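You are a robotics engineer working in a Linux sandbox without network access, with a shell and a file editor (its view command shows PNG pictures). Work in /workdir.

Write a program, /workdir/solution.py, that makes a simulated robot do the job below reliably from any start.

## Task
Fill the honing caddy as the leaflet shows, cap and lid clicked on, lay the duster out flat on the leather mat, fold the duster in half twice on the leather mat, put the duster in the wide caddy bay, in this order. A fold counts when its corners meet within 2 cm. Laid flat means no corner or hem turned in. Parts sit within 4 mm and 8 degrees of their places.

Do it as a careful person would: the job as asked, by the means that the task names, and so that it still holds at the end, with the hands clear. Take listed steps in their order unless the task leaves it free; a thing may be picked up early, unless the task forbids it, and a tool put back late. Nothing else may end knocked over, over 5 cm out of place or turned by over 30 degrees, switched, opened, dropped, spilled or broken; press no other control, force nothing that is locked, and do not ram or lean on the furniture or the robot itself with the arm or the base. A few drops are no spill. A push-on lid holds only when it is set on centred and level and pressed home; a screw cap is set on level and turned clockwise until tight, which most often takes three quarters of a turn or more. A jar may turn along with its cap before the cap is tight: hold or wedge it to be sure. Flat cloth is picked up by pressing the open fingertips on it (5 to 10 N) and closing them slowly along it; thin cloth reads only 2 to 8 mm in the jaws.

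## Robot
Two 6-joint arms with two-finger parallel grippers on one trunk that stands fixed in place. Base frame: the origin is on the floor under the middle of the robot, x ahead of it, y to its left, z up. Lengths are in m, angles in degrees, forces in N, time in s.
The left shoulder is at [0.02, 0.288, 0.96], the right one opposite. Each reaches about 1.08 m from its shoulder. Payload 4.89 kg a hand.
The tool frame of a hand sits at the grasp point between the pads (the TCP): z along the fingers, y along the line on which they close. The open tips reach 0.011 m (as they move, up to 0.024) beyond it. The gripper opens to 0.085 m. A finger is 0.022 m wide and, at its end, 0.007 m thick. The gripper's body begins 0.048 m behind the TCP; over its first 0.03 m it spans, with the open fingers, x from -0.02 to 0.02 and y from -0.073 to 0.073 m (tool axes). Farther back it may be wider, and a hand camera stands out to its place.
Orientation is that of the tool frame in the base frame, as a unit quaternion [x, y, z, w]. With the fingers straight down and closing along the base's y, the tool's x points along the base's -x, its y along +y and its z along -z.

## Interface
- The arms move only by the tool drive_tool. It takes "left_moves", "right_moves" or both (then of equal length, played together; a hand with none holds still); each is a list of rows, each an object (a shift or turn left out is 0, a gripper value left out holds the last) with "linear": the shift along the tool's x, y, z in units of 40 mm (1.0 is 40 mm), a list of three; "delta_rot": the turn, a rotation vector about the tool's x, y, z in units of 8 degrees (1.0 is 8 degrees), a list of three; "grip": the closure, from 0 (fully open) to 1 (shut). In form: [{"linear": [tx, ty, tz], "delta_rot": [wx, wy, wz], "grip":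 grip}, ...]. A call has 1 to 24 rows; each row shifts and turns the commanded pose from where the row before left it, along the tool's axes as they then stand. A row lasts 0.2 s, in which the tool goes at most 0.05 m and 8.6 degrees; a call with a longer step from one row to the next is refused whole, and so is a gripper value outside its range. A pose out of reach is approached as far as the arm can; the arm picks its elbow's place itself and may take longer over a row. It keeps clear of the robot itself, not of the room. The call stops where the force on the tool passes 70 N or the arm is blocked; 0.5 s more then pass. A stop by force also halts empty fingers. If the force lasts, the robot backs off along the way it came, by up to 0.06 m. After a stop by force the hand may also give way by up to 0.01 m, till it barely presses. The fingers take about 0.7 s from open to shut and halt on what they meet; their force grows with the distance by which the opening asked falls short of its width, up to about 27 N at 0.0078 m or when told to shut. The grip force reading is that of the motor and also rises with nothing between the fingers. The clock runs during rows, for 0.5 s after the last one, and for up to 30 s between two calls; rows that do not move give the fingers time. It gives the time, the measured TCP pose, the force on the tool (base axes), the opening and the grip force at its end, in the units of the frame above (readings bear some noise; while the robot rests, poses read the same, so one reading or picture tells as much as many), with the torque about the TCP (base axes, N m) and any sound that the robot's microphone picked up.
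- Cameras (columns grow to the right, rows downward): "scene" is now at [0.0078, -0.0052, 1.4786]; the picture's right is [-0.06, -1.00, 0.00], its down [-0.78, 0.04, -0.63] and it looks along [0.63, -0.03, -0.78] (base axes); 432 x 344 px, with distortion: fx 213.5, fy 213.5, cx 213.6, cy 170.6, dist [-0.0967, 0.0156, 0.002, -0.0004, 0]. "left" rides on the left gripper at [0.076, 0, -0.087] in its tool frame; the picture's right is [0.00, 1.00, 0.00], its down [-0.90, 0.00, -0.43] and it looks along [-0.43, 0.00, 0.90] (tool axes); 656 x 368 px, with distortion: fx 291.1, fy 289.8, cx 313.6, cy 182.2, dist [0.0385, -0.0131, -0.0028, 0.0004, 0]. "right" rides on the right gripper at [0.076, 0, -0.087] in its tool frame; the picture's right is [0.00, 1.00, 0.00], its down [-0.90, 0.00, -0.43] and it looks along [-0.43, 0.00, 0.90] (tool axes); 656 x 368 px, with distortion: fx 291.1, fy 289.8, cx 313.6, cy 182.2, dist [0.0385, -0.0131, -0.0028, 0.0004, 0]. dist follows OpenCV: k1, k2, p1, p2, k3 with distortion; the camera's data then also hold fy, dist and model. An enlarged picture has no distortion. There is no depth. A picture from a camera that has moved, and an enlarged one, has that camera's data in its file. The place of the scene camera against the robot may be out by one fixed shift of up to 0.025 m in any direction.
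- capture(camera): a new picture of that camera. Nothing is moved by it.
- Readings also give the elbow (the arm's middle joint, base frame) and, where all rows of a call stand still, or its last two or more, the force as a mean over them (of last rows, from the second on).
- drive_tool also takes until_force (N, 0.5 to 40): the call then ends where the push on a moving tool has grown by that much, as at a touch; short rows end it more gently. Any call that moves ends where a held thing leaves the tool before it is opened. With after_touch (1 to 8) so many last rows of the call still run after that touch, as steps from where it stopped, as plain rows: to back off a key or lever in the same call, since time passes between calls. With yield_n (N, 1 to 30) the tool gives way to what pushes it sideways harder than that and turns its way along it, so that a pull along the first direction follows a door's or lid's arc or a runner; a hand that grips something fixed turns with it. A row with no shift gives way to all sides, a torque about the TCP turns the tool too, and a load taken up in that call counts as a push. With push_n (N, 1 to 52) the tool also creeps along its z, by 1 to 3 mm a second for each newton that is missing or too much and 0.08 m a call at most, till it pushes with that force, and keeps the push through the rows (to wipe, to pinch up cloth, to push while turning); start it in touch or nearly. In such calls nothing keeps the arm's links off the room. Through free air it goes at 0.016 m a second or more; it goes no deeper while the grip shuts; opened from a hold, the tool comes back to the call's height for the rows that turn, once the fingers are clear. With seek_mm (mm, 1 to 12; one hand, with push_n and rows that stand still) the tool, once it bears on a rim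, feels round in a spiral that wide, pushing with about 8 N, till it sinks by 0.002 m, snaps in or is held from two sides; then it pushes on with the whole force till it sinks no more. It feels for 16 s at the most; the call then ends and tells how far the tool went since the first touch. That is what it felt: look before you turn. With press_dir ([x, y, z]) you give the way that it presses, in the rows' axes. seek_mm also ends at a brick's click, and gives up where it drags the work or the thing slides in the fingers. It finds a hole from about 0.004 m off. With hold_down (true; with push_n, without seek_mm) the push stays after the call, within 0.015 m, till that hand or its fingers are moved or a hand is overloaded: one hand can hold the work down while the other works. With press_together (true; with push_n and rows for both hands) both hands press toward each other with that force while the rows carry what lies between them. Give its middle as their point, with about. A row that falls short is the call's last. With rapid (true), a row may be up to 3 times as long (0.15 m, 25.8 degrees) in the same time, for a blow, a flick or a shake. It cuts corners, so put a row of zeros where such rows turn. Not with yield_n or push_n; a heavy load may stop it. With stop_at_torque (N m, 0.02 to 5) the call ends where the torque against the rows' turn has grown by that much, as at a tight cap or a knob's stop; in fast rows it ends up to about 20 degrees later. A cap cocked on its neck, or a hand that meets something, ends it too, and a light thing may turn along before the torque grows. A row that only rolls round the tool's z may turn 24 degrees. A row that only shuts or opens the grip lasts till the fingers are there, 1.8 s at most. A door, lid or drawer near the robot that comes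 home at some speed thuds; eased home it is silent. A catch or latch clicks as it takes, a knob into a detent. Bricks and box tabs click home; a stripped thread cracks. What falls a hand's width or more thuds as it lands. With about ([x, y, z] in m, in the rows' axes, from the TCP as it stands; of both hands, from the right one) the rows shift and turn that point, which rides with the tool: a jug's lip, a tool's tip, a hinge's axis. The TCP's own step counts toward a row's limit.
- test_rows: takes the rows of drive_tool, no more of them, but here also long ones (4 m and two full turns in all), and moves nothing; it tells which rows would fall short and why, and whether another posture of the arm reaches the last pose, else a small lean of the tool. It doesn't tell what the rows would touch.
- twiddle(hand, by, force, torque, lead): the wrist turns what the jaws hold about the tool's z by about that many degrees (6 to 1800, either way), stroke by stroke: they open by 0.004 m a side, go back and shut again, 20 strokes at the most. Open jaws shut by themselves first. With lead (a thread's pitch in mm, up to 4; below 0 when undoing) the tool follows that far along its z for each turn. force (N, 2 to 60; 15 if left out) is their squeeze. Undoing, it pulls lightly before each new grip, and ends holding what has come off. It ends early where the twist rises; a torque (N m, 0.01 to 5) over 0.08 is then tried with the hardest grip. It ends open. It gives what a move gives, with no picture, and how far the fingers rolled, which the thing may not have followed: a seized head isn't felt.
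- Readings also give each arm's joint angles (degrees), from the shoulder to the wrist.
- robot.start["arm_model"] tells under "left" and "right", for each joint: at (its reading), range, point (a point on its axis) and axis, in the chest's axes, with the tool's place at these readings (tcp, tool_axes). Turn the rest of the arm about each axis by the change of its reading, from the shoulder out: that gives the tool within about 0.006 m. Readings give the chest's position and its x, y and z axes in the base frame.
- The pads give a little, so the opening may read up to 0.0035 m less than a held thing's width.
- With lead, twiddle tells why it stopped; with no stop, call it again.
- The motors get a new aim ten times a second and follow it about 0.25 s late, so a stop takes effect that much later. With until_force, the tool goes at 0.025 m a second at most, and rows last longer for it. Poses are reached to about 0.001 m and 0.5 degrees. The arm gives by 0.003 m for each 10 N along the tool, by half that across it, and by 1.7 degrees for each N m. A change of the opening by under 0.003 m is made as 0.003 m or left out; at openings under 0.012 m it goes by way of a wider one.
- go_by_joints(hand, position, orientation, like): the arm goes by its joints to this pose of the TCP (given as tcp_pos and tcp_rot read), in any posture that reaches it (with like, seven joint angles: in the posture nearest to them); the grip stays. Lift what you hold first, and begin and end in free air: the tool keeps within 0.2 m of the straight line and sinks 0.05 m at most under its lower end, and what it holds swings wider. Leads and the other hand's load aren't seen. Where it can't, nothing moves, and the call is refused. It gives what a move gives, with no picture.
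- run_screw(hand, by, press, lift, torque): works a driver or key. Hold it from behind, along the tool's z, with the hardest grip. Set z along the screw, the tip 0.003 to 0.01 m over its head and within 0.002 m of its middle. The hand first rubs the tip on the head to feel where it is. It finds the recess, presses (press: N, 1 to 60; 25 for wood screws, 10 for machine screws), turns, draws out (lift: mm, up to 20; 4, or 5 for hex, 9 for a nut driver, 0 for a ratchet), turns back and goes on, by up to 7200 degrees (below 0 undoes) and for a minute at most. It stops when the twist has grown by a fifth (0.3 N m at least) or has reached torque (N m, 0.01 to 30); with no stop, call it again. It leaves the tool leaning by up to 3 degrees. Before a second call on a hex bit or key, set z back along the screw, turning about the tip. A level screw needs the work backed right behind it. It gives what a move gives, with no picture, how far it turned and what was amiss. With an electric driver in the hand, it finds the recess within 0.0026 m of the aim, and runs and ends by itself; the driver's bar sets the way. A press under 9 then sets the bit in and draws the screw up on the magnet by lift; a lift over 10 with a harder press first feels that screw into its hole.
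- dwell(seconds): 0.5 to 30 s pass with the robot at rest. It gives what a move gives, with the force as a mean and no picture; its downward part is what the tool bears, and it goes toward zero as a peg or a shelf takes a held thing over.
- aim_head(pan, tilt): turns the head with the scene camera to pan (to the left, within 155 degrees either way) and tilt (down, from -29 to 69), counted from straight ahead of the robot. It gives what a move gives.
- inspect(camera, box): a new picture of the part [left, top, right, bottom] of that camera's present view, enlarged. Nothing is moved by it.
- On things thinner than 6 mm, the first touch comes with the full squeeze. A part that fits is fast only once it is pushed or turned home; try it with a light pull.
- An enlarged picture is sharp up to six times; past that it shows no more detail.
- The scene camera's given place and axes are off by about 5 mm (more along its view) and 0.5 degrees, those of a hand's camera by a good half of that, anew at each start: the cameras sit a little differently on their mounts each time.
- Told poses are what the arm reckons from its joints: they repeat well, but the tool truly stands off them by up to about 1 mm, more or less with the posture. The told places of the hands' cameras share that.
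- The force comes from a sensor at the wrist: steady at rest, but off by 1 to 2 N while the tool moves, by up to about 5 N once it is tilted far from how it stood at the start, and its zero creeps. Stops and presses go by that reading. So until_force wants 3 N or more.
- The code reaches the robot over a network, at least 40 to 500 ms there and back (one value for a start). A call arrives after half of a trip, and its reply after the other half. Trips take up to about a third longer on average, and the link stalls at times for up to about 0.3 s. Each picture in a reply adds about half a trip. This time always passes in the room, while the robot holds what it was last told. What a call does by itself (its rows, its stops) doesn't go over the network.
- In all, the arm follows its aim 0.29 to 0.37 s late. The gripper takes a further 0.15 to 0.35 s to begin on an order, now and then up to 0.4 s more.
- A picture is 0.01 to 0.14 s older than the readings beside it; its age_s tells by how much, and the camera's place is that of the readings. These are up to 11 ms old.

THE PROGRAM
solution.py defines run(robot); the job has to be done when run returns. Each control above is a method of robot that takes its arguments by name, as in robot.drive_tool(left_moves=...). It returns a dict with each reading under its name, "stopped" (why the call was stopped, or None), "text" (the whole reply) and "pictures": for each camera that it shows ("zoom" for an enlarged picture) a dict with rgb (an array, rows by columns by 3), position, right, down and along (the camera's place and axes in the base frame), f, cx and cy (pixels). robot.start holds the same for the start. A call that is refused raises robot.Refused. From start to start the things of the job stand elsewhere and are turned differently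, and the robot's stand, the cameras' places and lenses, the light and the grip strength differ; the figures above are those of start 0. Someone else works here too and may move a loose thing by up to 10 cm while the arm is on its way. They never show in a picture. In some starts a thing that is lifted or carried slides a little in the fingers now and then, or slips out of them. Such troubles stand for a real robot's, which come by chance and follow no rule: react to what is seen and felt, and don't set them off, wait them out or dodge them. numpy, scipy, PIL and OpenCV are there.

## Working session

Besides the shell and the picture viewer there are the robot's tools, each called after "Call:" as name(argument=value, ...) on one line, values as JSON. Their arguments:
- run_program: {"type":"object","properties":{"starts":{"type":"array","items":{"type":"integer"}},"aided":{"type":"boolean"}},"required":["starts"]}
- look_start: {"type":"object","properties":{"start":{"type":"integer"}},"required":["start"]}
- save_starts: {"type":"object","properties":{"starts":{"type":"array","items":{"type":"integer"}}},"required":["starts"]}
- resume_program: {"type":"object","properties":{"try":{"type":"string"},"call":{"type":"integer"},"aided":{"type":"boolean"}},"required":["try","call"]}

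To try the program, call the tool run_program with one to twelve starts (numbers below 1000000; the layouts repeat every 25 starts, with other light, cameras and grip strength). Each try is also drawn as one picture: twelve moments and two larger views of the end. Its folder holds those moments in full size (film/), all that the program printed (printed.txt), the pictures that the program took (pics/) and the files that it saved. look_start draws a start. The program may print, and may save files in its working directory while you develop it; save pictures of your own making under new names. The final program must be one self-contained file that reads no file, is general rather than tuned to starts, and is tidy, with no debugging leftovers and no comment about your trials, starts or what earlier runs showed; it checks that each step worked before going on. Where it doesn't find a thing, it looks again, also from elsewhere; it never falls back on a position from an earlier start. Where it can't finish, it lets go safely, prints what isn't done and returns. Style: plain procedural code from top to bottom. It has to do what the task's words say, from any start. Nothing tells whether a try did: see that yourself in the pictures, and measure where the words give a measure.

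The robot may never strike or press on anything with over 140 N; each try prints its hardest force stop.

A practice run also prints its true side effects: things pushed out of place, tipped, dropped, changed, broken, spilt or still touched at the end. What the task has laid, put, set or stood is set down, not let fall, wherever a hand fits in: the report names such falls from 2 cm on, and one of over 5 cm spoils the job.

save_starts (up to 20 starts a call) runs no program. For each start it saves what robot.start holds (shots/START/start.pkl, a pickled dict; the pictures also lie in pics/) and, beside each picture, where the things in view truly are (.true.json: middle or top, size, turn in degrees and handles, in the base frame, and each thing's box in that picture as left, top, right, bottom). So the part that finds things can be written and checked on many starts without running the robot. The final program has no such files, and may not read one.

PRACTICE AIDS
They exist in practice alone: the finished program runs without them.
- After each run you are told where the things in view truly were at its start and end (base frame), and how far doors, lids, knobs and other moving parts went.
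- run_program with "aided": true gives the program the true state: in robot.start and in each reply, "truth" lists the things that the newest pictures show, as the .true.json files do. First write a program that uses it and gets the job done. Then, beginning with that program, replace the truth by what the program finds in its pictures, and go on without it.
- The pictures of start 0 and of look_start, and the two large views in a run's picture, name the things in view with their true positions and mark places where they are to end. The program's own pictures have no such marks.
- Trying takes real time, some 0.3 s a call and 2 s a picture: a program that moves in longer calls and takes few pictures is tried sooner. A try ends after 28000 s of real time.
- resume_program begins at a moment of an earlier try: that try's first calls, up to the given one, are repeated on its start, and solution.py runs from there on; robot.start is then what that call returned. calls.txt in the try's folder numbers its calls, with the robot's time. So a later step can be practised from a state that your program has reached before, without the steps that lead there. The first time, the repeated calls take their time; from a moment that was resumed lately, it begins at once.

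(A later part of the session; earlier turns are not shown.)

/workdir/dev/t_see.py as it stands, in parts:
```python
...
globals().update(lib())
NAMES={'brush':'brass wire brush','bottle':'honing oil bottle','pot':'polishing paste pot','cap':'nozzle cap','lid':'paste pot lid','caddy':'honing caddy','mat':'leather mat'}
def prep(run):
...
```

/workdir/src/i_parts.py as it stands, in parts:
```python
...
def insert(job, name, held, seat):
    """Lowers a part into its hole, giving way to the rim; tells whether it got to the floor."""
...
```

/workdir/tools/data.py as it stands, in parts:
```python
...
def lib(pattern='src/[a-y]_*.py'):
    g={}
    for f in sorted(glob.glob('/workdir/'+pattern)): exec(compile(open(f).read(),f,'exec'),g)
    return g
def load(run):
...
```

```bash
cd /workdir && cat dev/hook.py dev/clothlib.py dev/cloth1.py tools/data.py tools/show.py tools/draw.py tools/mont.py; ls runs
```

```text
# ---- development hooks
import pickle, time, sys, traceback
np.set_printoptions(suppress=True, precision=1, linewidth=200)
_t0 = time.time(); _depth = [0]; _R = []
def log(*a):
    with open('log.txt', 'a') as f: print('#%d' % (_R[0].n if _R else 0), ' ' * _depth[0] + ' '.join(str(x) for x in a), file=f)
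def mm(v): return (np.array(v) * 1000).round(1)
class Spy:
    def __init__(self, robot):
        self.r = robot; self.start = robot.start; self.Refused = robot.Refused; self.truth = {}; self.n = 0; self.see(robot.start); _R[:] = [self]
        if len(self.start.get('pictures') or {}) < 3:
            self.start = dict(robot.dwell(seconds=0.5)); self.start['pictures'] = {c: robot.capture(camera=c)['pictures'][c] for c in ('scene', 'left', 'right')}
    def see(self, reply):
        for t in reply.get('truth') or []: self.truth[t['name']] = t
    def __getattr__(self, name):
        def call(**k):
            self.n += 1
            r = getattr(self.r, name)(**k); self.see(r)
            extra = [l for l in r['text'].split('\n') if l and not l.startswith(('time', 'left_', 'right_', 'chest', 'head', 'left joints', 'right joints', 'taken')) and 'times; it has' not in l]
            extra = ' | '.join(extra).replace("the force on the tool changed by as much as was asked; the commanded pose now lies on the row's line, as far along as the tool got", 'touch').replace('; the commanded pose is now the measured one', '')[:250]
            if name != 'inspect':
                hs = [h for h in ('left', 'right') if h + '_moves' in k]
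                log('.', r.get('time'), {a: b for a, b in k.items() if 'moves' not in a and b}, *['%s%d %s F%s g%.1f' % (h[0], len(k[h + '_moves']), mm(r[h + '_tcp_pos']), np.array(r[h + '_contact_force']), 1000 * r[h + '_finger_gap']) for h in hs], ('!! ' + extra) if extra else '')
            return r
        return call
_look = look
def look(job, camera, points=None, margin=1.1):
    v = _look(job, camera, points, margin)
    r = job['robot']; v['n'] = r.n
    with open('views.pkl', 'ab') as f:
        pickle.dump(dict({k: x for k, x in v.items() if k in ('camera', 'f', 'centre', 'told', 'pose', 'hands', 'n', 'paint')}, truth=dict(r.truth), by=[sys._getframe(k).f_code.co_name for k in (1, 2)],
                         job={k: (dict(x) if isinstance(x, dict) else x) for k, x in job.items() if k not in ('robot', 'now', 'heard')}, now={k: x for k, x in job['now'].items() if k not in ('pictures', 'truth', 'arm_model')}), f)
    return v
def traced(name, show=None):
    if name not in globals(): return
    f = globals()[name]
    def g(*a, **k):
        if show is None: log('>', name, *[x for x in a if isinstance(x, str)])
        _depth[0] += 1; t = time.process_time()
        try: r = f(*a, **k)
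        finally: _depth[0] -= 1
        try: log('<', name, show(r, *a, **k) if show else (r if isinstance(r, (bool, np.bool_, str, type(None))) else 'ok'), '(%.0fs cpu)' % (time.process_time() - t) if time.process_time() - t > 2 else '')
        except Exception as e: log('< show failed', name, repr(e))
        return r
    globals()[name] = g
def _tl(T): j = solve_arm('right', T, 0); return '%d/b%d/r%d' % (np.degrees(np.arccos(-T[2, 2].clip(-1, 1))) + .5, j[2], j[5])
def _d(A, B): return '%s %s' % (mm(B[:3, 3] - A[:3, 3]), A[:3, :3] @ turn_between(A, B))
for _n in ('seat_part', 'take', 'insert', 'press_on', 'set_down', 'swing_caddy', 'fetch_early', 'survey', 'find_bench', 'get_to_know', 'find_caddy', 'put_aside', 'check_seat', 'check_caddy', 'lay_out', 'fold', 'stow', 'spread'): traced(_n)
traced('plan_step', lambda r, *a: r[0] and '%s cost %.1f %s -> %s' % (r[1], r[0]['cost'], _tl(r[0]['from'] @ r[0]['grasp']), _tl(r[0]['to'] @ r[0]['grasp'])))
traced('held_as_seen', lambda r, job, view, name, held: _d(held, r))
traced('caddy_by_dots', lambda r, job, view, c, *a: '%d dots %s' % (r[1], _d(c @ pose(DOTS.mean(0)), r[0] @ pose(DOTS.mean(0)))))
traced('calibrate', lambda r, *a: '%s z %.1f' % (_d(np.eye(4), r[0]), r[1][2, 3] * 1000))
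traced('find_parts', lambda r, job, *a: 'missing %s' % [n for n in SEATS if n not in job['things']])
_fit = fit
def fit(job, views, name, T, *a, **k):
    r = _fit(job, views, name, T, *a, **k); by = sys._getframe(1).f_code.co_name
    if by not in ('search', 'find_parts'): log('fit', by, name, _d(T, r[0]), 'match %.2f seen %.2f' % r[1:])
    return r
_travel = travel
def travel(*a, **k):
    r = _travel(*a, **k)
    if not r: log('!! travel failed', a[1], mm(a[2][:3, 3]))
    return r
_run = run
def run(robot):
    robot = Spy(robot)
    try: (globals().get('experiment') or _run)(robot)
    except Exception: print(traceback.format_exc()[-700:]); log(traceback.format_exc())
    print('calls', robot.n, 'real', round(time.time() - _t0), 'cpu', round(time.process_time()))
def box(c,r): return np.array(c)+r*np.array(list(itertools.product((-1,1),repeat=3)))
def setup(robot):
    global M,t0
    robot=Spy(robot); t0=time.time()
    job={'robot':robot,'now':robot.start,'mount error':{c:np.eye(4) for c in('left','right','scene')},'head':told_camera_pose(robot.start['pictures']['scene'])}
    np.set_printoptions(suppress=True,precision=4,linewidth=160)
    M=pose(robot.truth['leather mat']['top'],turn(UP,-45))
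    return job,robot
def corners(job): return np.array(job['robot'].truth['duster']['own_corners'])
def state(job): d=job['robot'].truth['duster']; print('  cloth',(apply(inverse(M),d['own_corners'])*1000).round().astype(int).tolist(),d['lies_open'],d['top_z'],'#',job['robot'].n,round(time.time()-t0),job['now']['time'])
def pinch(job,h,p,x,op=0.03,push=8,pics=True,n=8):
    T=pose([p[0],p[1],0.80],tool_axes(-UP,x))
    drive(job,{h:[shifted(T,0.04*UP),shifted(T,-0.02*UP)]},openings={h:op},rest=1)
    if pics: look(job,h,box([p[0],p[1],0.75],0.035))
    tip=0.011+np.sqrt(0.0571**2-(op/2-0.0054)**2)-0.0434
    drive(job,{h:[pose([p[0],p[1],0.745+tip],T[:3,:3])]},step=0.01)
    rows=[{'linear':[0,0,0]}]*6+[{'grip':closure(o)} for o in np.linspace(op,0,n)[1:]]+[{'linear':[0,0,0]}]*2
    note(job,job['robot'].drive_tool(**{h+'_moves':rows},push_n=push))
    s='closed %s %s %s'%(tcp(job,h)[2,3],force(job,h),gap(job,h))
    if pics: look(job,h,box([p[0],p[1],0.75],0.035))
    drive(job,{h:[T]},step=0.02)
    print(s,gap(job,h))
    return gap(job,h)>0.0003
def obstacles(job,ignore=()):
    B=job['bench']
    return stack_solids([block(B,[-.22,-.345,-.1],[1.3,.26,0]),block(B,[-1,.24,-1],[2,.5,1.5]),block(B,[.185,.04,0],[1.3,.25,.13]),block(B,[.185,.1,0],[1.3,.25,.28]),block(B,[.88,-.3,0],[1.3,.25,.35]),block(B,[.18,-.345,0],[.9,.05,.03]),block(B,[.55,-.345,0],[.9,.05,.1])])
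def run(robot):
    job,robot=setup(robot); B=job['bench']=shifted(M,-0.003*UP); u,v=B[:3,0],B[:3,1]
    c=corners(job)
    b2=unit(u+0.75*v); b3=unit(-v)
    travel(job,'left',pose([*c[3][:2],0.85],tool_axes(-UP,turn(UP,-90)@b3)))
    pinch(job,'left',c[3]+0.03*b3,turn(UP,-90)@b3,0.04,pics=False)
    travel(job,'right',pose([*c[2][:2],0.85],tool_axes(-UP,turn(UP,-90)@b2)))
    pinch(job,'right',c[2]+0.03*b2,turn(UP,-90)@b2,0.04,pics=False)
    bl,br=unit(u-v),unit(u+v)
    RL,RR=tool_axes(-UP,turn(UP,-90)@bl),tool_axes(-UP,turn(UP,-90)@br)
    def both(pts,**k): return drive(job,{'left':[pose(apply(M,[a,b+w/2,h+0.024]),RL) for a,b,h,w in pts],'right':[pose(apply(M,[a,b-w/2,h+0.024]),RR) for a,b,h,w in pts]},**k)
    drive(job,{h:[shifted(tcp(job,h),0.24*UP)] for h in('left','right')},step=0.03)
    both([(0,-0.1,0.27,0.15)],step=0.03,rest=2); state(job)
    both([(0,-0.1,0.27,0.22)],step=0.0015,until_force=3)
    w=norm((tcp(job,'left')-tcp(job,'right'))[:3,3]); print(w,force(job,'left')@v,force(job,'right')@v)
    look(job,'scene',box(apply(M,[0,-0.1,0.15]),0.13)); state(job)
    w-=0.005
    both([(0.11,0,0.25,w),(0.12,0,0.22,w),(-0.06,0,0.04,w),(-0.105,0,0.025,w),(-0.1,0,0.001,w)],step=0.02); state(job)
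    look(job,'left'); look(job,'right')
    note(job,robot.drive_tool(**{h+'_moves':[{'grip':closure(o)} for o in (0.015,0.03,0.045)] for h in('left','right')}))
    both([(-0.1,0,0.1,w)]); state(job)
    travel(job,'right',pose([0.45,-0.3,1.0],tool_axes(-UP,[-1,0,0])))
    go_and_look(job,'left',apply(B,box([0,0,0],np.array([.16,.16,0]))),0.38,camera_side=-u)
import glob,pickle,cv2,numpy as np,sys,os
def lib(pattern='src/[a-y]_*.py'):
    g={}
    for f in sorted(glob.glob('/workdir/'+pattern)): exec(compile(open(f).read(),f,'exec'),g)
    return g
def load(run):
    vs=[]
    with open(run+'/views.pkl','rb') as f:
        while True:
            try: vs.append(pickle.load(f))
            except EOFError: break
    fs=sorted(glob.glob(run+'/pics/*zoom.png'),key=lambda p:int(os.path.basename(p).split('_')[0]))
    fs=fs[-len(vs):] if len(fs)>len(vs) else fs
    for v,p in zip(vs,fs): v['rgb']=cv2.imread(p)[:,:,::-1].copy(); v['file']=p
    return vs
RUNS=['/workdir/runs/014_start%d'%s for s in (3,4,7,8,9,10,11,13,17,19,21,24)]
OLD=['/workdir/runs/011_start%d'%s for s in (1,2,5,6)]
np.set_printoptions(suppress=True,precision=3,linewidth=170)
import sys; sys.path.insert(0,'/workdir/tools')
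from data import *
from draw import overlay
# show.py run cols n n n...  (call numbers)
g=lib(); vs={v['n']:v for v in load('/workdir/runs/'+sys.argv[1])}; ims=[]
for a in sys.argv[3:]:
    if '_' in a: vs={v['n']:v for v in load('/workdir/runs/'+a)}; continue
    v=vs[int(a)]; im=overlay(g,v,v['job']['things'].items()); im=cv2.resize(im,(int(im.shape[1]*360/im.shape[0]),360)); im=np.pad(im,((0,0),(0,640-im.shape[1]),(0,0)))
    cv2.putText(im,a+' '+v['by'][0],(3,13),0,.5,(0,255,255),1); ims.append(im)
c=int(sys.argv[2])
while len(ims)%c: ims.append(0*ims[0])
cv2.imwrite('/workdir/pics/m1.png',np.vstack([np.hstack(ims[k:k+c]) for k in range(0,len(ims),c)]))
import cv2,numpy as np
def overlay(g,view,things,scale=1.0):
    im=cv2.resize(np.clip(view['rgb'][:,:,::-1]*1.25,0,255).astype(np.uint8),None,fx=scale,fy=scale,interpolation=cv2.INTER_CUBIC)
    for n,T in things:
        for c,_ in g['SHAPES'][n]['pieces']:
            if g['pixel_size'](view,g['apply'](T,c)).min()<=0: continue
            p=(g['project'](view,g['apply'](T,c))+.5)*scale-.5
            cv2.polylines(im,[cv2.convexHull((p*16).astype(np.int32))],True,(255,255,0),1,cv2.LINE_AA,4)
    m=cv2.resize(g['clear_area'](view),None,fx=scale,fy=scale)
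    cv2.drawContours(im,cv2.findContours((m>.5).astype(np.uint8),cv2.RETR_LIST,cv2.CHAIN_APPROX_SIMPLE)[0],-1,(0,0,255),1)
    return im
import cv2,sys,numpy as np,glob
# usage: mont.py out cols width files...
out,cols,w=sys.argv[1],int(sys.argv[2]),int(sys.argv[3])
ims=[]
for f in sys.argv[4:]:
    im=cv2.imread(f)
    if im is None: continue
    im=cv2.resize(im,(w,int(im.shape[0]*w/im.shape[1])),interpolation=cv2.INTER_AREA if w<im.shape[1] else cv2.INTER_CUBIC)
    p=f.split('/'); lab=(p[-3][-9:]+'/' if len(p)>2 and p[-2] in('pics','film') else (p[-2][-9:]+'/' if len(p)>1 else ''))+p[-1][:-4]
    cv2.putText(im,lab,(3,13),0,0.45,(0,0,0),3);cv2.putText(im,lab,(3,13),0,0.45,(0,255,255),1)
    ims.append(im)
h=max(i.shape[0] for i in ims)
ims=[np.pad(i,((0,h-i.shape[0]),(0,0),(0,0))) for i in ims]
while len(ims)%cols: ims.append(np.zeros_like(ims[0]))
cv2.imwrite(out,np.vstack([np.hstack(ims[r:r+cols]) for r in range(0,len(ims),cols)]))
002_start1
004_start0
005_start0
006_start0
007_start0
008_start0
009_start0
010_start0
011_start1
011_start2
011_start5
011_start6
012_start1
013_start1
014_start10
014_start11
014_start13
014_start17
014_start19
014_start21
014_start24
014_start3
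014_start4
014_start7
014_start8
014_start9
015_start0
015_start3
015_start7
```

```bash
cd /workdir && grep -n "fetch_early" -A32 runs/015_start0/log.txt | cut -c1-220 | head -90
```

```text
106:#66 > fetch_early bottle
107:#66 < fetch_early None 
108:#66 > fetch_early pot
109-#66  > take pot
110-#67   . 101.1 {'rapid': True} r6 [1095.  -458.2  847.7] F[ 0.4 -0.8 -0.6] g56.5 
111-#69   . 102.2 {} r1 [1095.2 -458.2  839.3] F[ 0.7 -0.6  0.6] g56.5 
112-#70   . 105.2 {'until_force': 5} r11 [1095.1 -458.   787.7] F[ 0.1 -1.   0.5] g56.5 
113-#71   . 107.4 {} r2 [1095.1 -458.1  787.6] F[ 0.2 -0.4  0.4] g43.7 
114-#72   . 108.9 {} r4 [1095.1 -457.5  837.8] F[ 0.6 -0.7 -1.7] g43.7 
115-#72  < take ok 
116-#73  . 113.2 {} r17 [ 614.9 -279.1  824.8] F[ 0.2 -0.7 -1.2] g43.7 
117-#74   fit held_as_seen pot [0.6 0.5 0.2] [ 0.1 -0.   0. ] match 0.32 seen 1.23
118-#74   fit held_as_seen pot [-6.2  0.3  2.8] [0.  6.9 0. ] match 0.51 seen 1.25
119-#74  < held_as_seen [ 3.3  0.5 -5.9] [-0.3  6.9  0.2] 
120-#74  > set_down pot
121-#75   . 115.0 {} r4 [ 617.7 -277.7  799. ] F[ 3.9  0.5 15.1] g43.7 
122-#76   . 116.2 {'until_force': 3} r6 [ 617.6 -277.5  798.7] F[ 1.9 -0.7  1.8] g43.7 !! stopped in row 3 (right hand): touch
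123-#76  < set_down True 
124-#77  . 117.2 {} r1 [ 616.6 -278.4  798.8] F[ 1.1 -0.6  0.1] g43.7 
125-#78  . 118.7 {} r2 [ 616.6 -278.4  798.8] F[ 0.6 -0.6 -0.1] g48.7 
126-#79  . 120.8 {} r6 [ 616.5 -278.4  858.3] F[ 0.9 -0.5 -0.7] g48.7 
127-#80  fit carry pot [0. 0. 0.] [0. 0. 0.] match 0.00 seen 1.22
128:#80 < fetch_early None 
129-#80 > seat_part fine slip stone
130-#80  > survey
131-#81   . 122.0 {} r1 [ 616.4 -278.4  889.9] F[ 0.9 -0.5 -0.4] g48.7 
132-#82   . 124.3 {'rapid': True} r8 [ 521.9  -39.1 1124.1] F[-0.1 -0.6  0.4] g84.8 
133-#84   . 126.3 {'rapid': True} r5 [ 676.6 -195.1 1122.4] F[-0.5 -0.3  0.6] g84.8 
134-#86   . 128.4 {'rapid': True} r5 [ 797.2 -360.6 1116.9] F[-0.3 -0.7  0.1] g84.8 
135-#88   . 130.1 {'rapid': True} r4 [ 873.8 -502.2 1090.4] F[-0.2 -0.5  0.1] g84.8 
136-#89  < survey ok 
137-#89  < find_parts missing ['fine slip stone', 'pot'] (6s cpu)
138-#89  > survey
139-#90   . 137.0 {} r1 [ 873.9 -502.1 1090.3] F[ 0.1 -0.5  0.4] g84.8 
140-#91   . 139.8 {'rapid': True} r10 [ 474.7  -85.4 1110.6] F[-0.2  0.1  0.3] g84.8 
141-#93   . 141.7 {'rapid': True} r5 [ 630.7 -241.  1110.8] F[-0.4  0.2  0. ] g84.8 
142-#95   . 143.7 {'rapid': True} r5 [ 793.4 -402.7 1109.5] F[-0.4  0.1 -0.1] g84.8 
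143-#97   . 145.6 {'rapid': True} r5 [ 876.  -550.7 1087. ] F[-0.4  0.  -0.2] g84.8 
144-#98  < survey ok 
145-#98  < find_parts missing ['pot'] (6s cpu)
146-#98  < plan_step True cost 1.5 45/b95/r38 -> 45/b65/r41 
147-#98  > take fine slip stone
148-#99   . 155.1 {'rapid': True} r11 [ 635.1 -343.8  826.6] F[ 0.9  0.4 -0.7] g24.8 
149-#101   . 156.3 {} r1 [ 634.1 -343.6  816.6] F[ 1.   0.8 -0.3] g24.8 
150-#102   . 159.0 {'until_force': 5} r10 [ 635.3 -343.3  767.2] F[ 0.1  0.7 -0.4] g24.8 
151-#103   . 160.6 {} r2 [ 635.3 -343.3  767.4] F[0.3 0.7 0.1] g13.2 
152-#104   . 162.1 {} r4 [ 634.9 -343.3  817. ] F[-0.2  0.7 -1.5] g13.2 
153-#104  < take ok 
154-#105  . 166.6 {} r18 [ 927.  -282.7  856.5] F[ 0.8 -2.4  1.3] g12.8 
155-#106   fit held_as_seen fine slip stone [ 0.2 -0.4 -0.2] [-0.3  0.2  0. ] match 0.97 seen 0.61
156-#106   fit held_as_seen fine slip stone [ 1.2 -1.3 -0.6] [-2.4 -2.2 -0. ] match 1.00 seen 0.62
157-#106  < held_as_seen [-0.2 -0.2  0.5] [ 0.2 -0.  -0.2] 
158-#106  < caddy_by_dots 2 dots [ 0.1 -0.  -0.1] [ 0.  0. -0.] 
159-#106  > insert fine slip stone
160-#107   . 167.9 {} r2 [ 925.1 -282.7  845. ] F[ 0.6 -1.5  1.3] g12.8 
```

```bash
cd /workdir && grep -n "seat_part pot" -A60 runs/015_start7/log.txt | cut -c1-220 | head -90
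```

```text
262:#154 > seat_part pot
263-#154  < plan_step True cost 6.4 37/b33/r-22 -> 37/b32/r76 
264-#154  > take pot
265-#155   . 249.8 {'rapid': True} r5 [1072.9 -359.   848.9] F[-0.2 -0.4  1.9] g56.2 
266-#157   . 251.1 {} r1 [1071.8 -360.   840.3] F[-0.2 -0.7  1.7] g56.2 
267-#158   . 254.2 {'until_force': 5} r11 [1072.2 -360.4  789.2] F[ 0.3 -1.5  1.6] g56.2 
268-#159   . 256.4 {} r2 [1072.  -360.4  789.2] F[ 0.1 -1.   4.1] g43.9 
269-#160   . 257.9 {} r4 [1072.5 -360.5  837.9] F[-0.9 -0.7  0.2] g43.9 
270-#160  < take ok 
271-#161  . 262.0 {} r16 [ 959.5 -282.5  835.3] F[-0.6 -1.1  0. ] g43.9 
272-#162   fit held_as_seen pot [ 0.8 -1.1  1.4] [ 1.   0.6 -0. ] match 0.61 seen 1.23
273-#162   fit held_as_seen pot [ 3.  -6.5  0.2] [2.8 0.9 0. ] match 0.74 seen 1.25
274-#162  < held_as_seen [-5.8  0.6  4.1] [-0.1  2.9  0.1] 
275-#162  < caddy_by_dots 1 dots [-0.  -0.5  0.1] [ 0.  0. -0.] 
276-#162  fit refresh_seat caddy [0. 0. 0.] [0. 0. 0.] match 1.00 seen 0.06
277-#162  > insert pot
278-#163   . 263.5 {} r2 [ 956.  -274.5  821.6] F[-0.1 -0.7  0.3] g43.9 
279-#164   . 264.9 {'until_force': 4} r11 [ 956.2 -275.2  818.8] F[-0.5 -1.5  0.4] g43.9 !! stopped in row 4 (right hand): touch
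280-#165   . 265.9 {} r1 [ 955.4 -275.3  822.4] F[-0.8 -1.2 -0.1] g43.9 
281-#166   . 267.5 {'until_force': 4} r12 [ 955.4 -275.5  818.3] F[-0.8 -1.5  1. ] g43.9 !! stopped in row 5 (right hand): touch
282-#167   . 268.4 {} r1 [ 954.2 -276.6  821. ] F[-1.3 -1.3 -0.4] g43.9 
283-#168   . 269.9 {'until_force': 4} r11 [ 954.4 -276.7  818.3] F[-0.4 -1.7  1.9] g43.9 !! stopped in row 4 (right hand): touch
284-#169   . 270.9 {} r1 [ 954.4 -276.8  820.9] F[-0.7 -1.2  0.5] g43.9 
285-#170   . 272.5 {'until_force': 4} r11 [ 954.6 -277.2  817.9] F[ 0.4 -1.1  1.8] g43.9 !! stopped in row 4 (right hand): touch
286-#170  < insert False 
287-#171  . 273.9 {} r3 [ 954.4 -277.3  830.4] F[-1.  -1.4 -0.2] g43.9 
288-#172  . 275.2 {} r3 [ 955.6 -274.4  833.5] F[-1.  -1.8  0.4] g43.9 
289-#173   fit held_as_seen pot [ 0.4 -0.4 -1.6] [ 1.3  0.8 -0. ] match 0.57 seen 1.25
290-#173   fit held_as_seen pot [ 0.6 -0.8 -1.6] [ 3.7  1.5 -0. ] match 0.72 seen 1.25
291-#173  < held_as_seen [0.3 0.3 1.8] [ 0.1  4.  -0. ] 
292-#173  < caddy_by_dots 2 dots [ 0.3  0.1 -0.1] [0.  0.  0.1] 
293-#173  > insert pot
294-#174   . 276.7 {} r2 [ 954.2 -271.1  822. ] F[-0.1 -1.2  0.2] g43.9 
295-#175   . 277.7 {} r1 [ 954.4 -270.4  821.3] F[-0.3 -0.8  0. ] g43.9 
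296-#176   . 278.7 {} r1 [ 953.5 -271.4  822.5] F[-0.7 -0.9  0.3] g43.9 
297-#177   . 280.4 {'until_force': 4} r12 [ 954.1 -270.8  817.9] F[-0.9 -1.2  0.7] g43.9 !! stopped in row 5 (right hand): touch
298-#177  < insert False 
299-#178  . 281.8 {} r3 [ 954.  -270.9  829.9] F[-0.4 -1.9 -0.6] g43.9 
300-#179  . 283.2 {} r3 [ 953.9 -271.1  833.8] F[-0.2 -1.4  0.6] g43.9 
301-#180   fit held_as_seen pot [ 0.1 -0.  -0. ] [0.4 0.4 0. ] match 0.64 seen 1.25
302-#180   fit held_as_seen pot [  4.3 -11.3  -0.9] [0.7 0.2 0. ] match 0.68 seen 1.25
303-#180  < held_as_seen [-0.   0.1  0.1] [ 0.2  0.5 -0.2] 
304-#180  < caddy_by_dots 2 dots [ 0.2 -0.3  0. ] [0.  0.  0.1] 
305-#180  > insert pot
306-#181   . 284.8 {} r2 [ 954.2 -270.3  822.4] F[-0.4 -1.2  0.5] g43.9 
307-#182   . 285.8 {} r1 [ 954.4 -270.2  821.5] F[ 0.3 -1.4  0.4] g43.9 
308-#183   . 286.7 {} r1 [ 953.9 -271.   822.2] F[-0.5 -0.9  0.2] g43.9 
309-#184   . 288.3 {'until_force': 4} r11 [ 953.9 -271.3  818.1] F[-0.7 -1.5  2. ] g43.9 !! stopped in row 4 (right hand): touch
310-#184  < insert False 
311-#185  . 289.6 {} r3 [ 953.9 -271.5  829.5] F[-0.3 -1.   0.4] g43.9 
312-#185 < seat_part False 
```

View /workdir/start0/pics/000_scene.png

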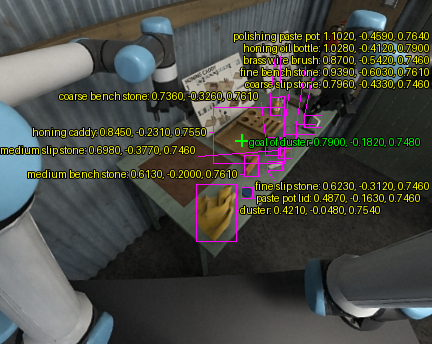

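```bash
cd /workdir && cat > /tmp/a.py <<'E'
import sys; sys.path.insert(0,'tools')
from data import *
g=lib()
ims=[]
for run,ns in (('015_start0',(68,74,80)),('015_start7',(156,162,173)),('015_start3',None)):
    vs=load('runs/'+run)
    for v in vs:
        t=v['truth'].get('polishing paste pot')
        if ns is None and not (v['by'][0]=='carry' and abs(v['hands']['right'][1]-.044)<.002): continue
        if ns and v['n'] not in ns: continue
        H=v['hands']['right'][0]
        print(run,v['n'],v['by'],{k:x for k,x in t.items() if k not in('name','box')}, 'in hand',g['apply'](g['inverse'](H),t.get('middle'))*1000, 'hand z',H[:3,2])
        im=cv2.resize(v['rgb'][:,:,::-1],(640,360)); cv2.putText(im,run+' %d'%v['n'],(3,13),0,.5,(0,255,255),1); ims.append(im)
while len(ims)%3: ims.append(0*ims[0])
cv2.imwrite('pics/m1.png',np.vstack([np.hstack(ims[k:k+3]) for k in range(0,len(ims),3)]))
E
python /tmp/a.py
```

```text
Traceback (most recent call last):
  File "/tmp/a.py", line 12, in <module>
    print(run,v['n'],v['by'],{k:x for k,x in t.items() if k not in('name','box')}, 'in hand',g['apply'](g['inverse'](H),t.get('middle'))*1000, 'hand z',H[:3,2])
                                                                                             ~~~~~~~~~~^^^^^^^^^^^^^^^^^^^^^^^^^^^^^^^^^
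  File "/workdir/src/a_kin.py", line 51, in apply
    return np.asarray(points, float) @ T[:3, :3].T + T[:3, 3]
           ~~~~~~~~~~~~~~~~~~~~~~~~~~^~~~~~~~~~~~~
ValueError: matmul: Input operand 0 does not have enough dimensions (has 0, gufunc core with signature (n?,k),(k,m?)->(n?,m?) requires 1)
```

View /workdir/pics/m1.png

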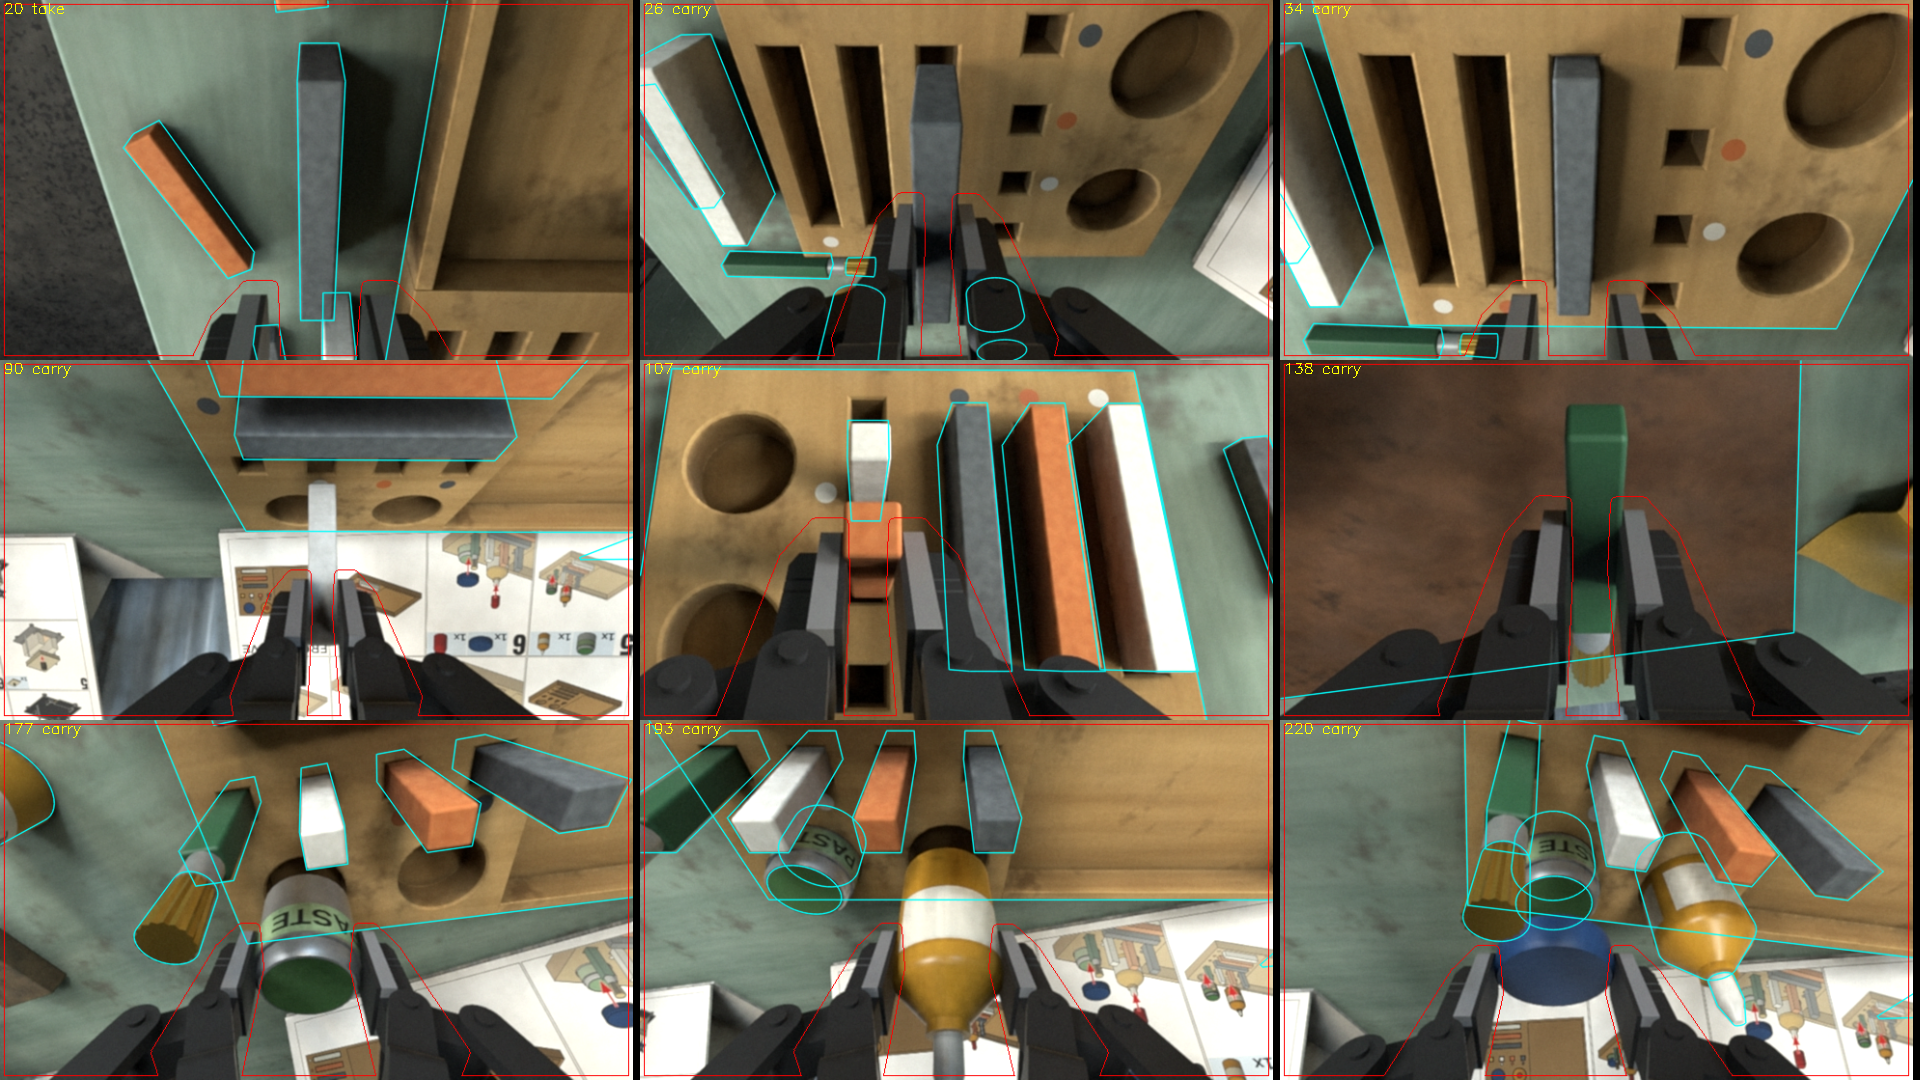

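```bash
cd /workdir && sed -i "s/t.get('middle'))/t.get('middle') or t.get('centre') or t.get('position'))/" /tmp/a.py && python - <<'E'
import sys; sys.path.insert(0,'/workdir/tools')
from data import *
vs=load('/workdir/runs/015_start0')
for k,t in vs[8]['truth'].items(): print(k,t)
E
```

```text
honing caddy {'name': 'honing caddy', 'centre': [0.845, -0.231, 0.755], 'size': [0.35, 0.21, 0.03], 'yaw': -42.0, 'tilt': 0, 'foot_top_z': [0.74, 0.77]}
coarse bench stone {'name': 'coarse bench stone', 'centre': [0.736, -0.326, 0.761], 'size': [0.1, 0.014, 0.042], 'yaw': -47.0, 'tilt': 0, 'foot_top_z': [0.74, 0.782]}
coarse slip stone {'name': 'coarse slip stone', 'centre': [0.796, -0.433, 0.746], 'size': [0.013, 0.013, 0.075], 'yaw': 0.0, 'tilt': 90, 'foot_top_z': [0.74, 0.753]}
medium bench stone {'name': 'medium bench stone', 'centre': [0.613, -0.2, 0.761], 'size': [0.1, 0.014, 0.042], 'yaw': -38.0, 'tilt': 0, 'foot_top_z': [0.74, 0.782]}
medium slip stone {'name': 'medium slip stone', 'centre': [0.698, -0.377, 0.746], 'size': [0.013, 0.013, 0.075], 'yaw': -135.0, 'tilt': 90, 'foot_top_z': [0.74, 0.753]}
fine bench stone {'name': 'fine bench stone', 'centre': [0.939, -0.603, 0.761], 'size': [0.1, 0.014, 0.042], 'yaw': -161.0, 'tilt': 0, 'foot_top_z': [0.74, 0.782]}
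fine slip stone {'name': 'fine slip stone', 'centre': [0.623, -0.312, 0.746], 'size': [0.013, 0.013, 0.075], 'yaw': -135.0, 'tilt': 90, 'foot_top_z': [0.74, 0.753]}
brass wire brush {'name': 'brass wire brush', 'centre': [0.87, -0.542, 0.746], 'size': [0.013, 0.013, 0.108], 'yaw': -129.0, 'tilt': 90, 'foot_top_z': [0.74, 0.753]}
honing oil bottle {'name': 'honing oil bottle', 'centre': [1.028, -0.412, 0.79], 'size': [0.044, 0.044, 0.1], 'yaw': 98.0, 'tilt': 0, 'foot_top_z': [0.74, 0.84]}
polishing paste pot {'name': 'polishing paste pot', 'centre': [1.102, -0.459, 0.764], 'size': [0.044, 0.044, 0.048], 'yaw': 71.0, 'tilt': 0, 'foot_top_z': [0.74, 0.788]}
nozzle cap {'name': 'nozzle cap', 'centre': [0.577, -0.114, 0.754], 'size': [0.018, 0.018, 0.028], 'yaw': -62.0, 'tilt': 0, 'foot_top_z': [0.74, 0.768]}
paste pot lid {'name': 'paste pot lid', 'centre': [0.487, -0.163, 0.746], 'size': [0.047, 0.047, 0.013], 'yaw': 53.0, 'tilt': 0, 'foot_top_z': [0.74, 0.753]}
duster {'name': 'duster', 'centre': [0.421, -0.048, 0.754], 'corners': [[0.287, -0.02, 0.748], [0.398, -0.095, 0.749], [0.529, -0.089, 0.749], [0.477, 0.046, 0.741]], 'top_z': 0.788, 'own_corners': [[0.529, -0.089, 0.749], [0.482, -0.117, 0.744], [0.306, -0.001, 0.741], [0.477, 0.046, 0.741]], 'lies_open': 0.41}
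leather mat {'name': 'leather mat', 'top': [0.651, 0.092, 0.743], 'size': [0.306, 0.306], 'yaw': -45.0}
wide caddy bay {'name': 'wide caddy bay', 'top': [0.79, -0.182, 0.748], 'size': [0.184, 0.19], 'yaw': -42.0}
honing caddy leaflet {'name': 'honing caddy leaflet', 'centre': [1.039, -0.093, 0.873], 'size': [0.42, 0.193, 0.265], 'yaw': -45.0, 'tilt': 0, 'foot_top_z': [0.74, 1.005]}
cracked tile {'name': 'cracked tile', 'centre': [1.089, -0.58, 0.75], 'size': [0.058, 0.15, 0.02], 'yaw': -45.0, 'tilt': 0, 'foot_top_z': [0.74, 0.76]}
yoke wing nut {'name': 'yoke wing nut', 'centre': [1.167, -0.658, 0.886], 'size': [0.04, 0.017, 0.022], 'yaw': -45.0, 'tilt': 0, 'foot_top_z': [0.875, 0.897]}
```

```bash
cd /workdir && python /tmp/a.py
```

```text
015_start0 68 ['take', 'g'] {'centre': [1.102, -0.459, 0.764], 'size': [0.044, 0.044, 0.048], 'yaw': 71.0, 'tilt': 0, 'foot_top_z': [0.74, 0.788]} in hand [44.492  0.102 71.245] hand z [ 0.594 -0.08  -0.801]
015_start0 74 ['carry', 'fetch_early'] {'centre': [0.622, -0.278, 0.801], 'size': [0.044, 0.044, 0.048], 'yaw': 81.0, 'tilt': 0, 'foot_top_z': [0.777, 0.825]} in hand [ 8.658  0.735 23.293] hand z [ 0.602  0.028 -0.798]
015_start0 80 ['carry', 'fetch_early'] {'centre': [0.666, -0.282, 0.762], 'size': [0.044, 0.044, 0.048], 'yaw': 96.0, 'tilt': 90, 'foot_top_z': [0.736, 0.789]} in hand [ 31.546  -4.692 103.536] hand z [ 0.695  0.023 -0.719]
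015_start7 156 ['take', 'g'] {'centre': [1.078, -0.358, 0.764], 'size': [0.044, 0.044, 0.048], 'yaw': 71.0, 'tilt': 0, 'foot_top_z': [0.74, 0.788]} in hand [46.591 -0.702 71.161] hand z [ 0.563  0.199 -0.802]
015_start7 162 ['carry', 'seat_part'] {'centre': [0.962, -0.289, 0.811], 'size': [0.044, 0.044, 0.048], 'yaw': -19.0, 'tilt': 1, 'foot_top_z': [0.786, 0.835]} in hand [ 9.033  0.078 23.609] hand z [ 0.206 -0.564 -0.799]
015_start7 173 ['carry', 'seat_part'] {'centre': [0.958, -0.281, 0.809], 'size': [0.044, 0.044, 0.048], 'yaw': -18.0, 'tilt': 3, 'foot_top_z': [0.783, 0.835]} in hand [10.356  0.009 23.288] hand z [ 0.222 -0.603 -0.766]
015_start3 76 ['carry', 'fetch_early'] {'centre': [0.721, 0.047, 0.804], 'size': [0.044, 0.044, 0.048], 'yaw': -82.0, 'tilt': 0, 'foot_top_z': [0.78, 0.828]} in hand [11.117 -0.241 22.906] hand z [ 0.519  0.487 -0.702]
015_start3 177 ['carry', 'seat_part'] {'centre': [1.009, -0.284, 0.81], 'size': [0.044, 0.044, 0.048], 'yaw': -83.0, 'tilt': 0, 'foot_top_z': [0.785, 0.834]} in hand [ 1.175 -0.065 23.667] hand z [ 0.192  0.076 -0.978]
015_start3 193 ['carry', 'seat_part'] {'centre': [1.009, -0.283, 0.772], 'size': [0.044, 0.044, 0.048], 'yaw': -83.0, 'tilt': 0, 'foot_top_z': [0.748, 0.796]} in hand [ 24.014 -72.123  72.22 ] hand z [ 0.322  0.195 -0.926]
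015_start3 200 ['carry', 'seat_part'] {'centre': [1.009, -0.283, 0.772], 'size': [0.044, 0.044, 0.048], 'yaw': -83.0, 'tilt': 0, 'foot_top_z': [0.748, 0.796]} in hand [ 24.584 -72.074  73.337] hand z [ 0.321  0.197 -0.926]
```

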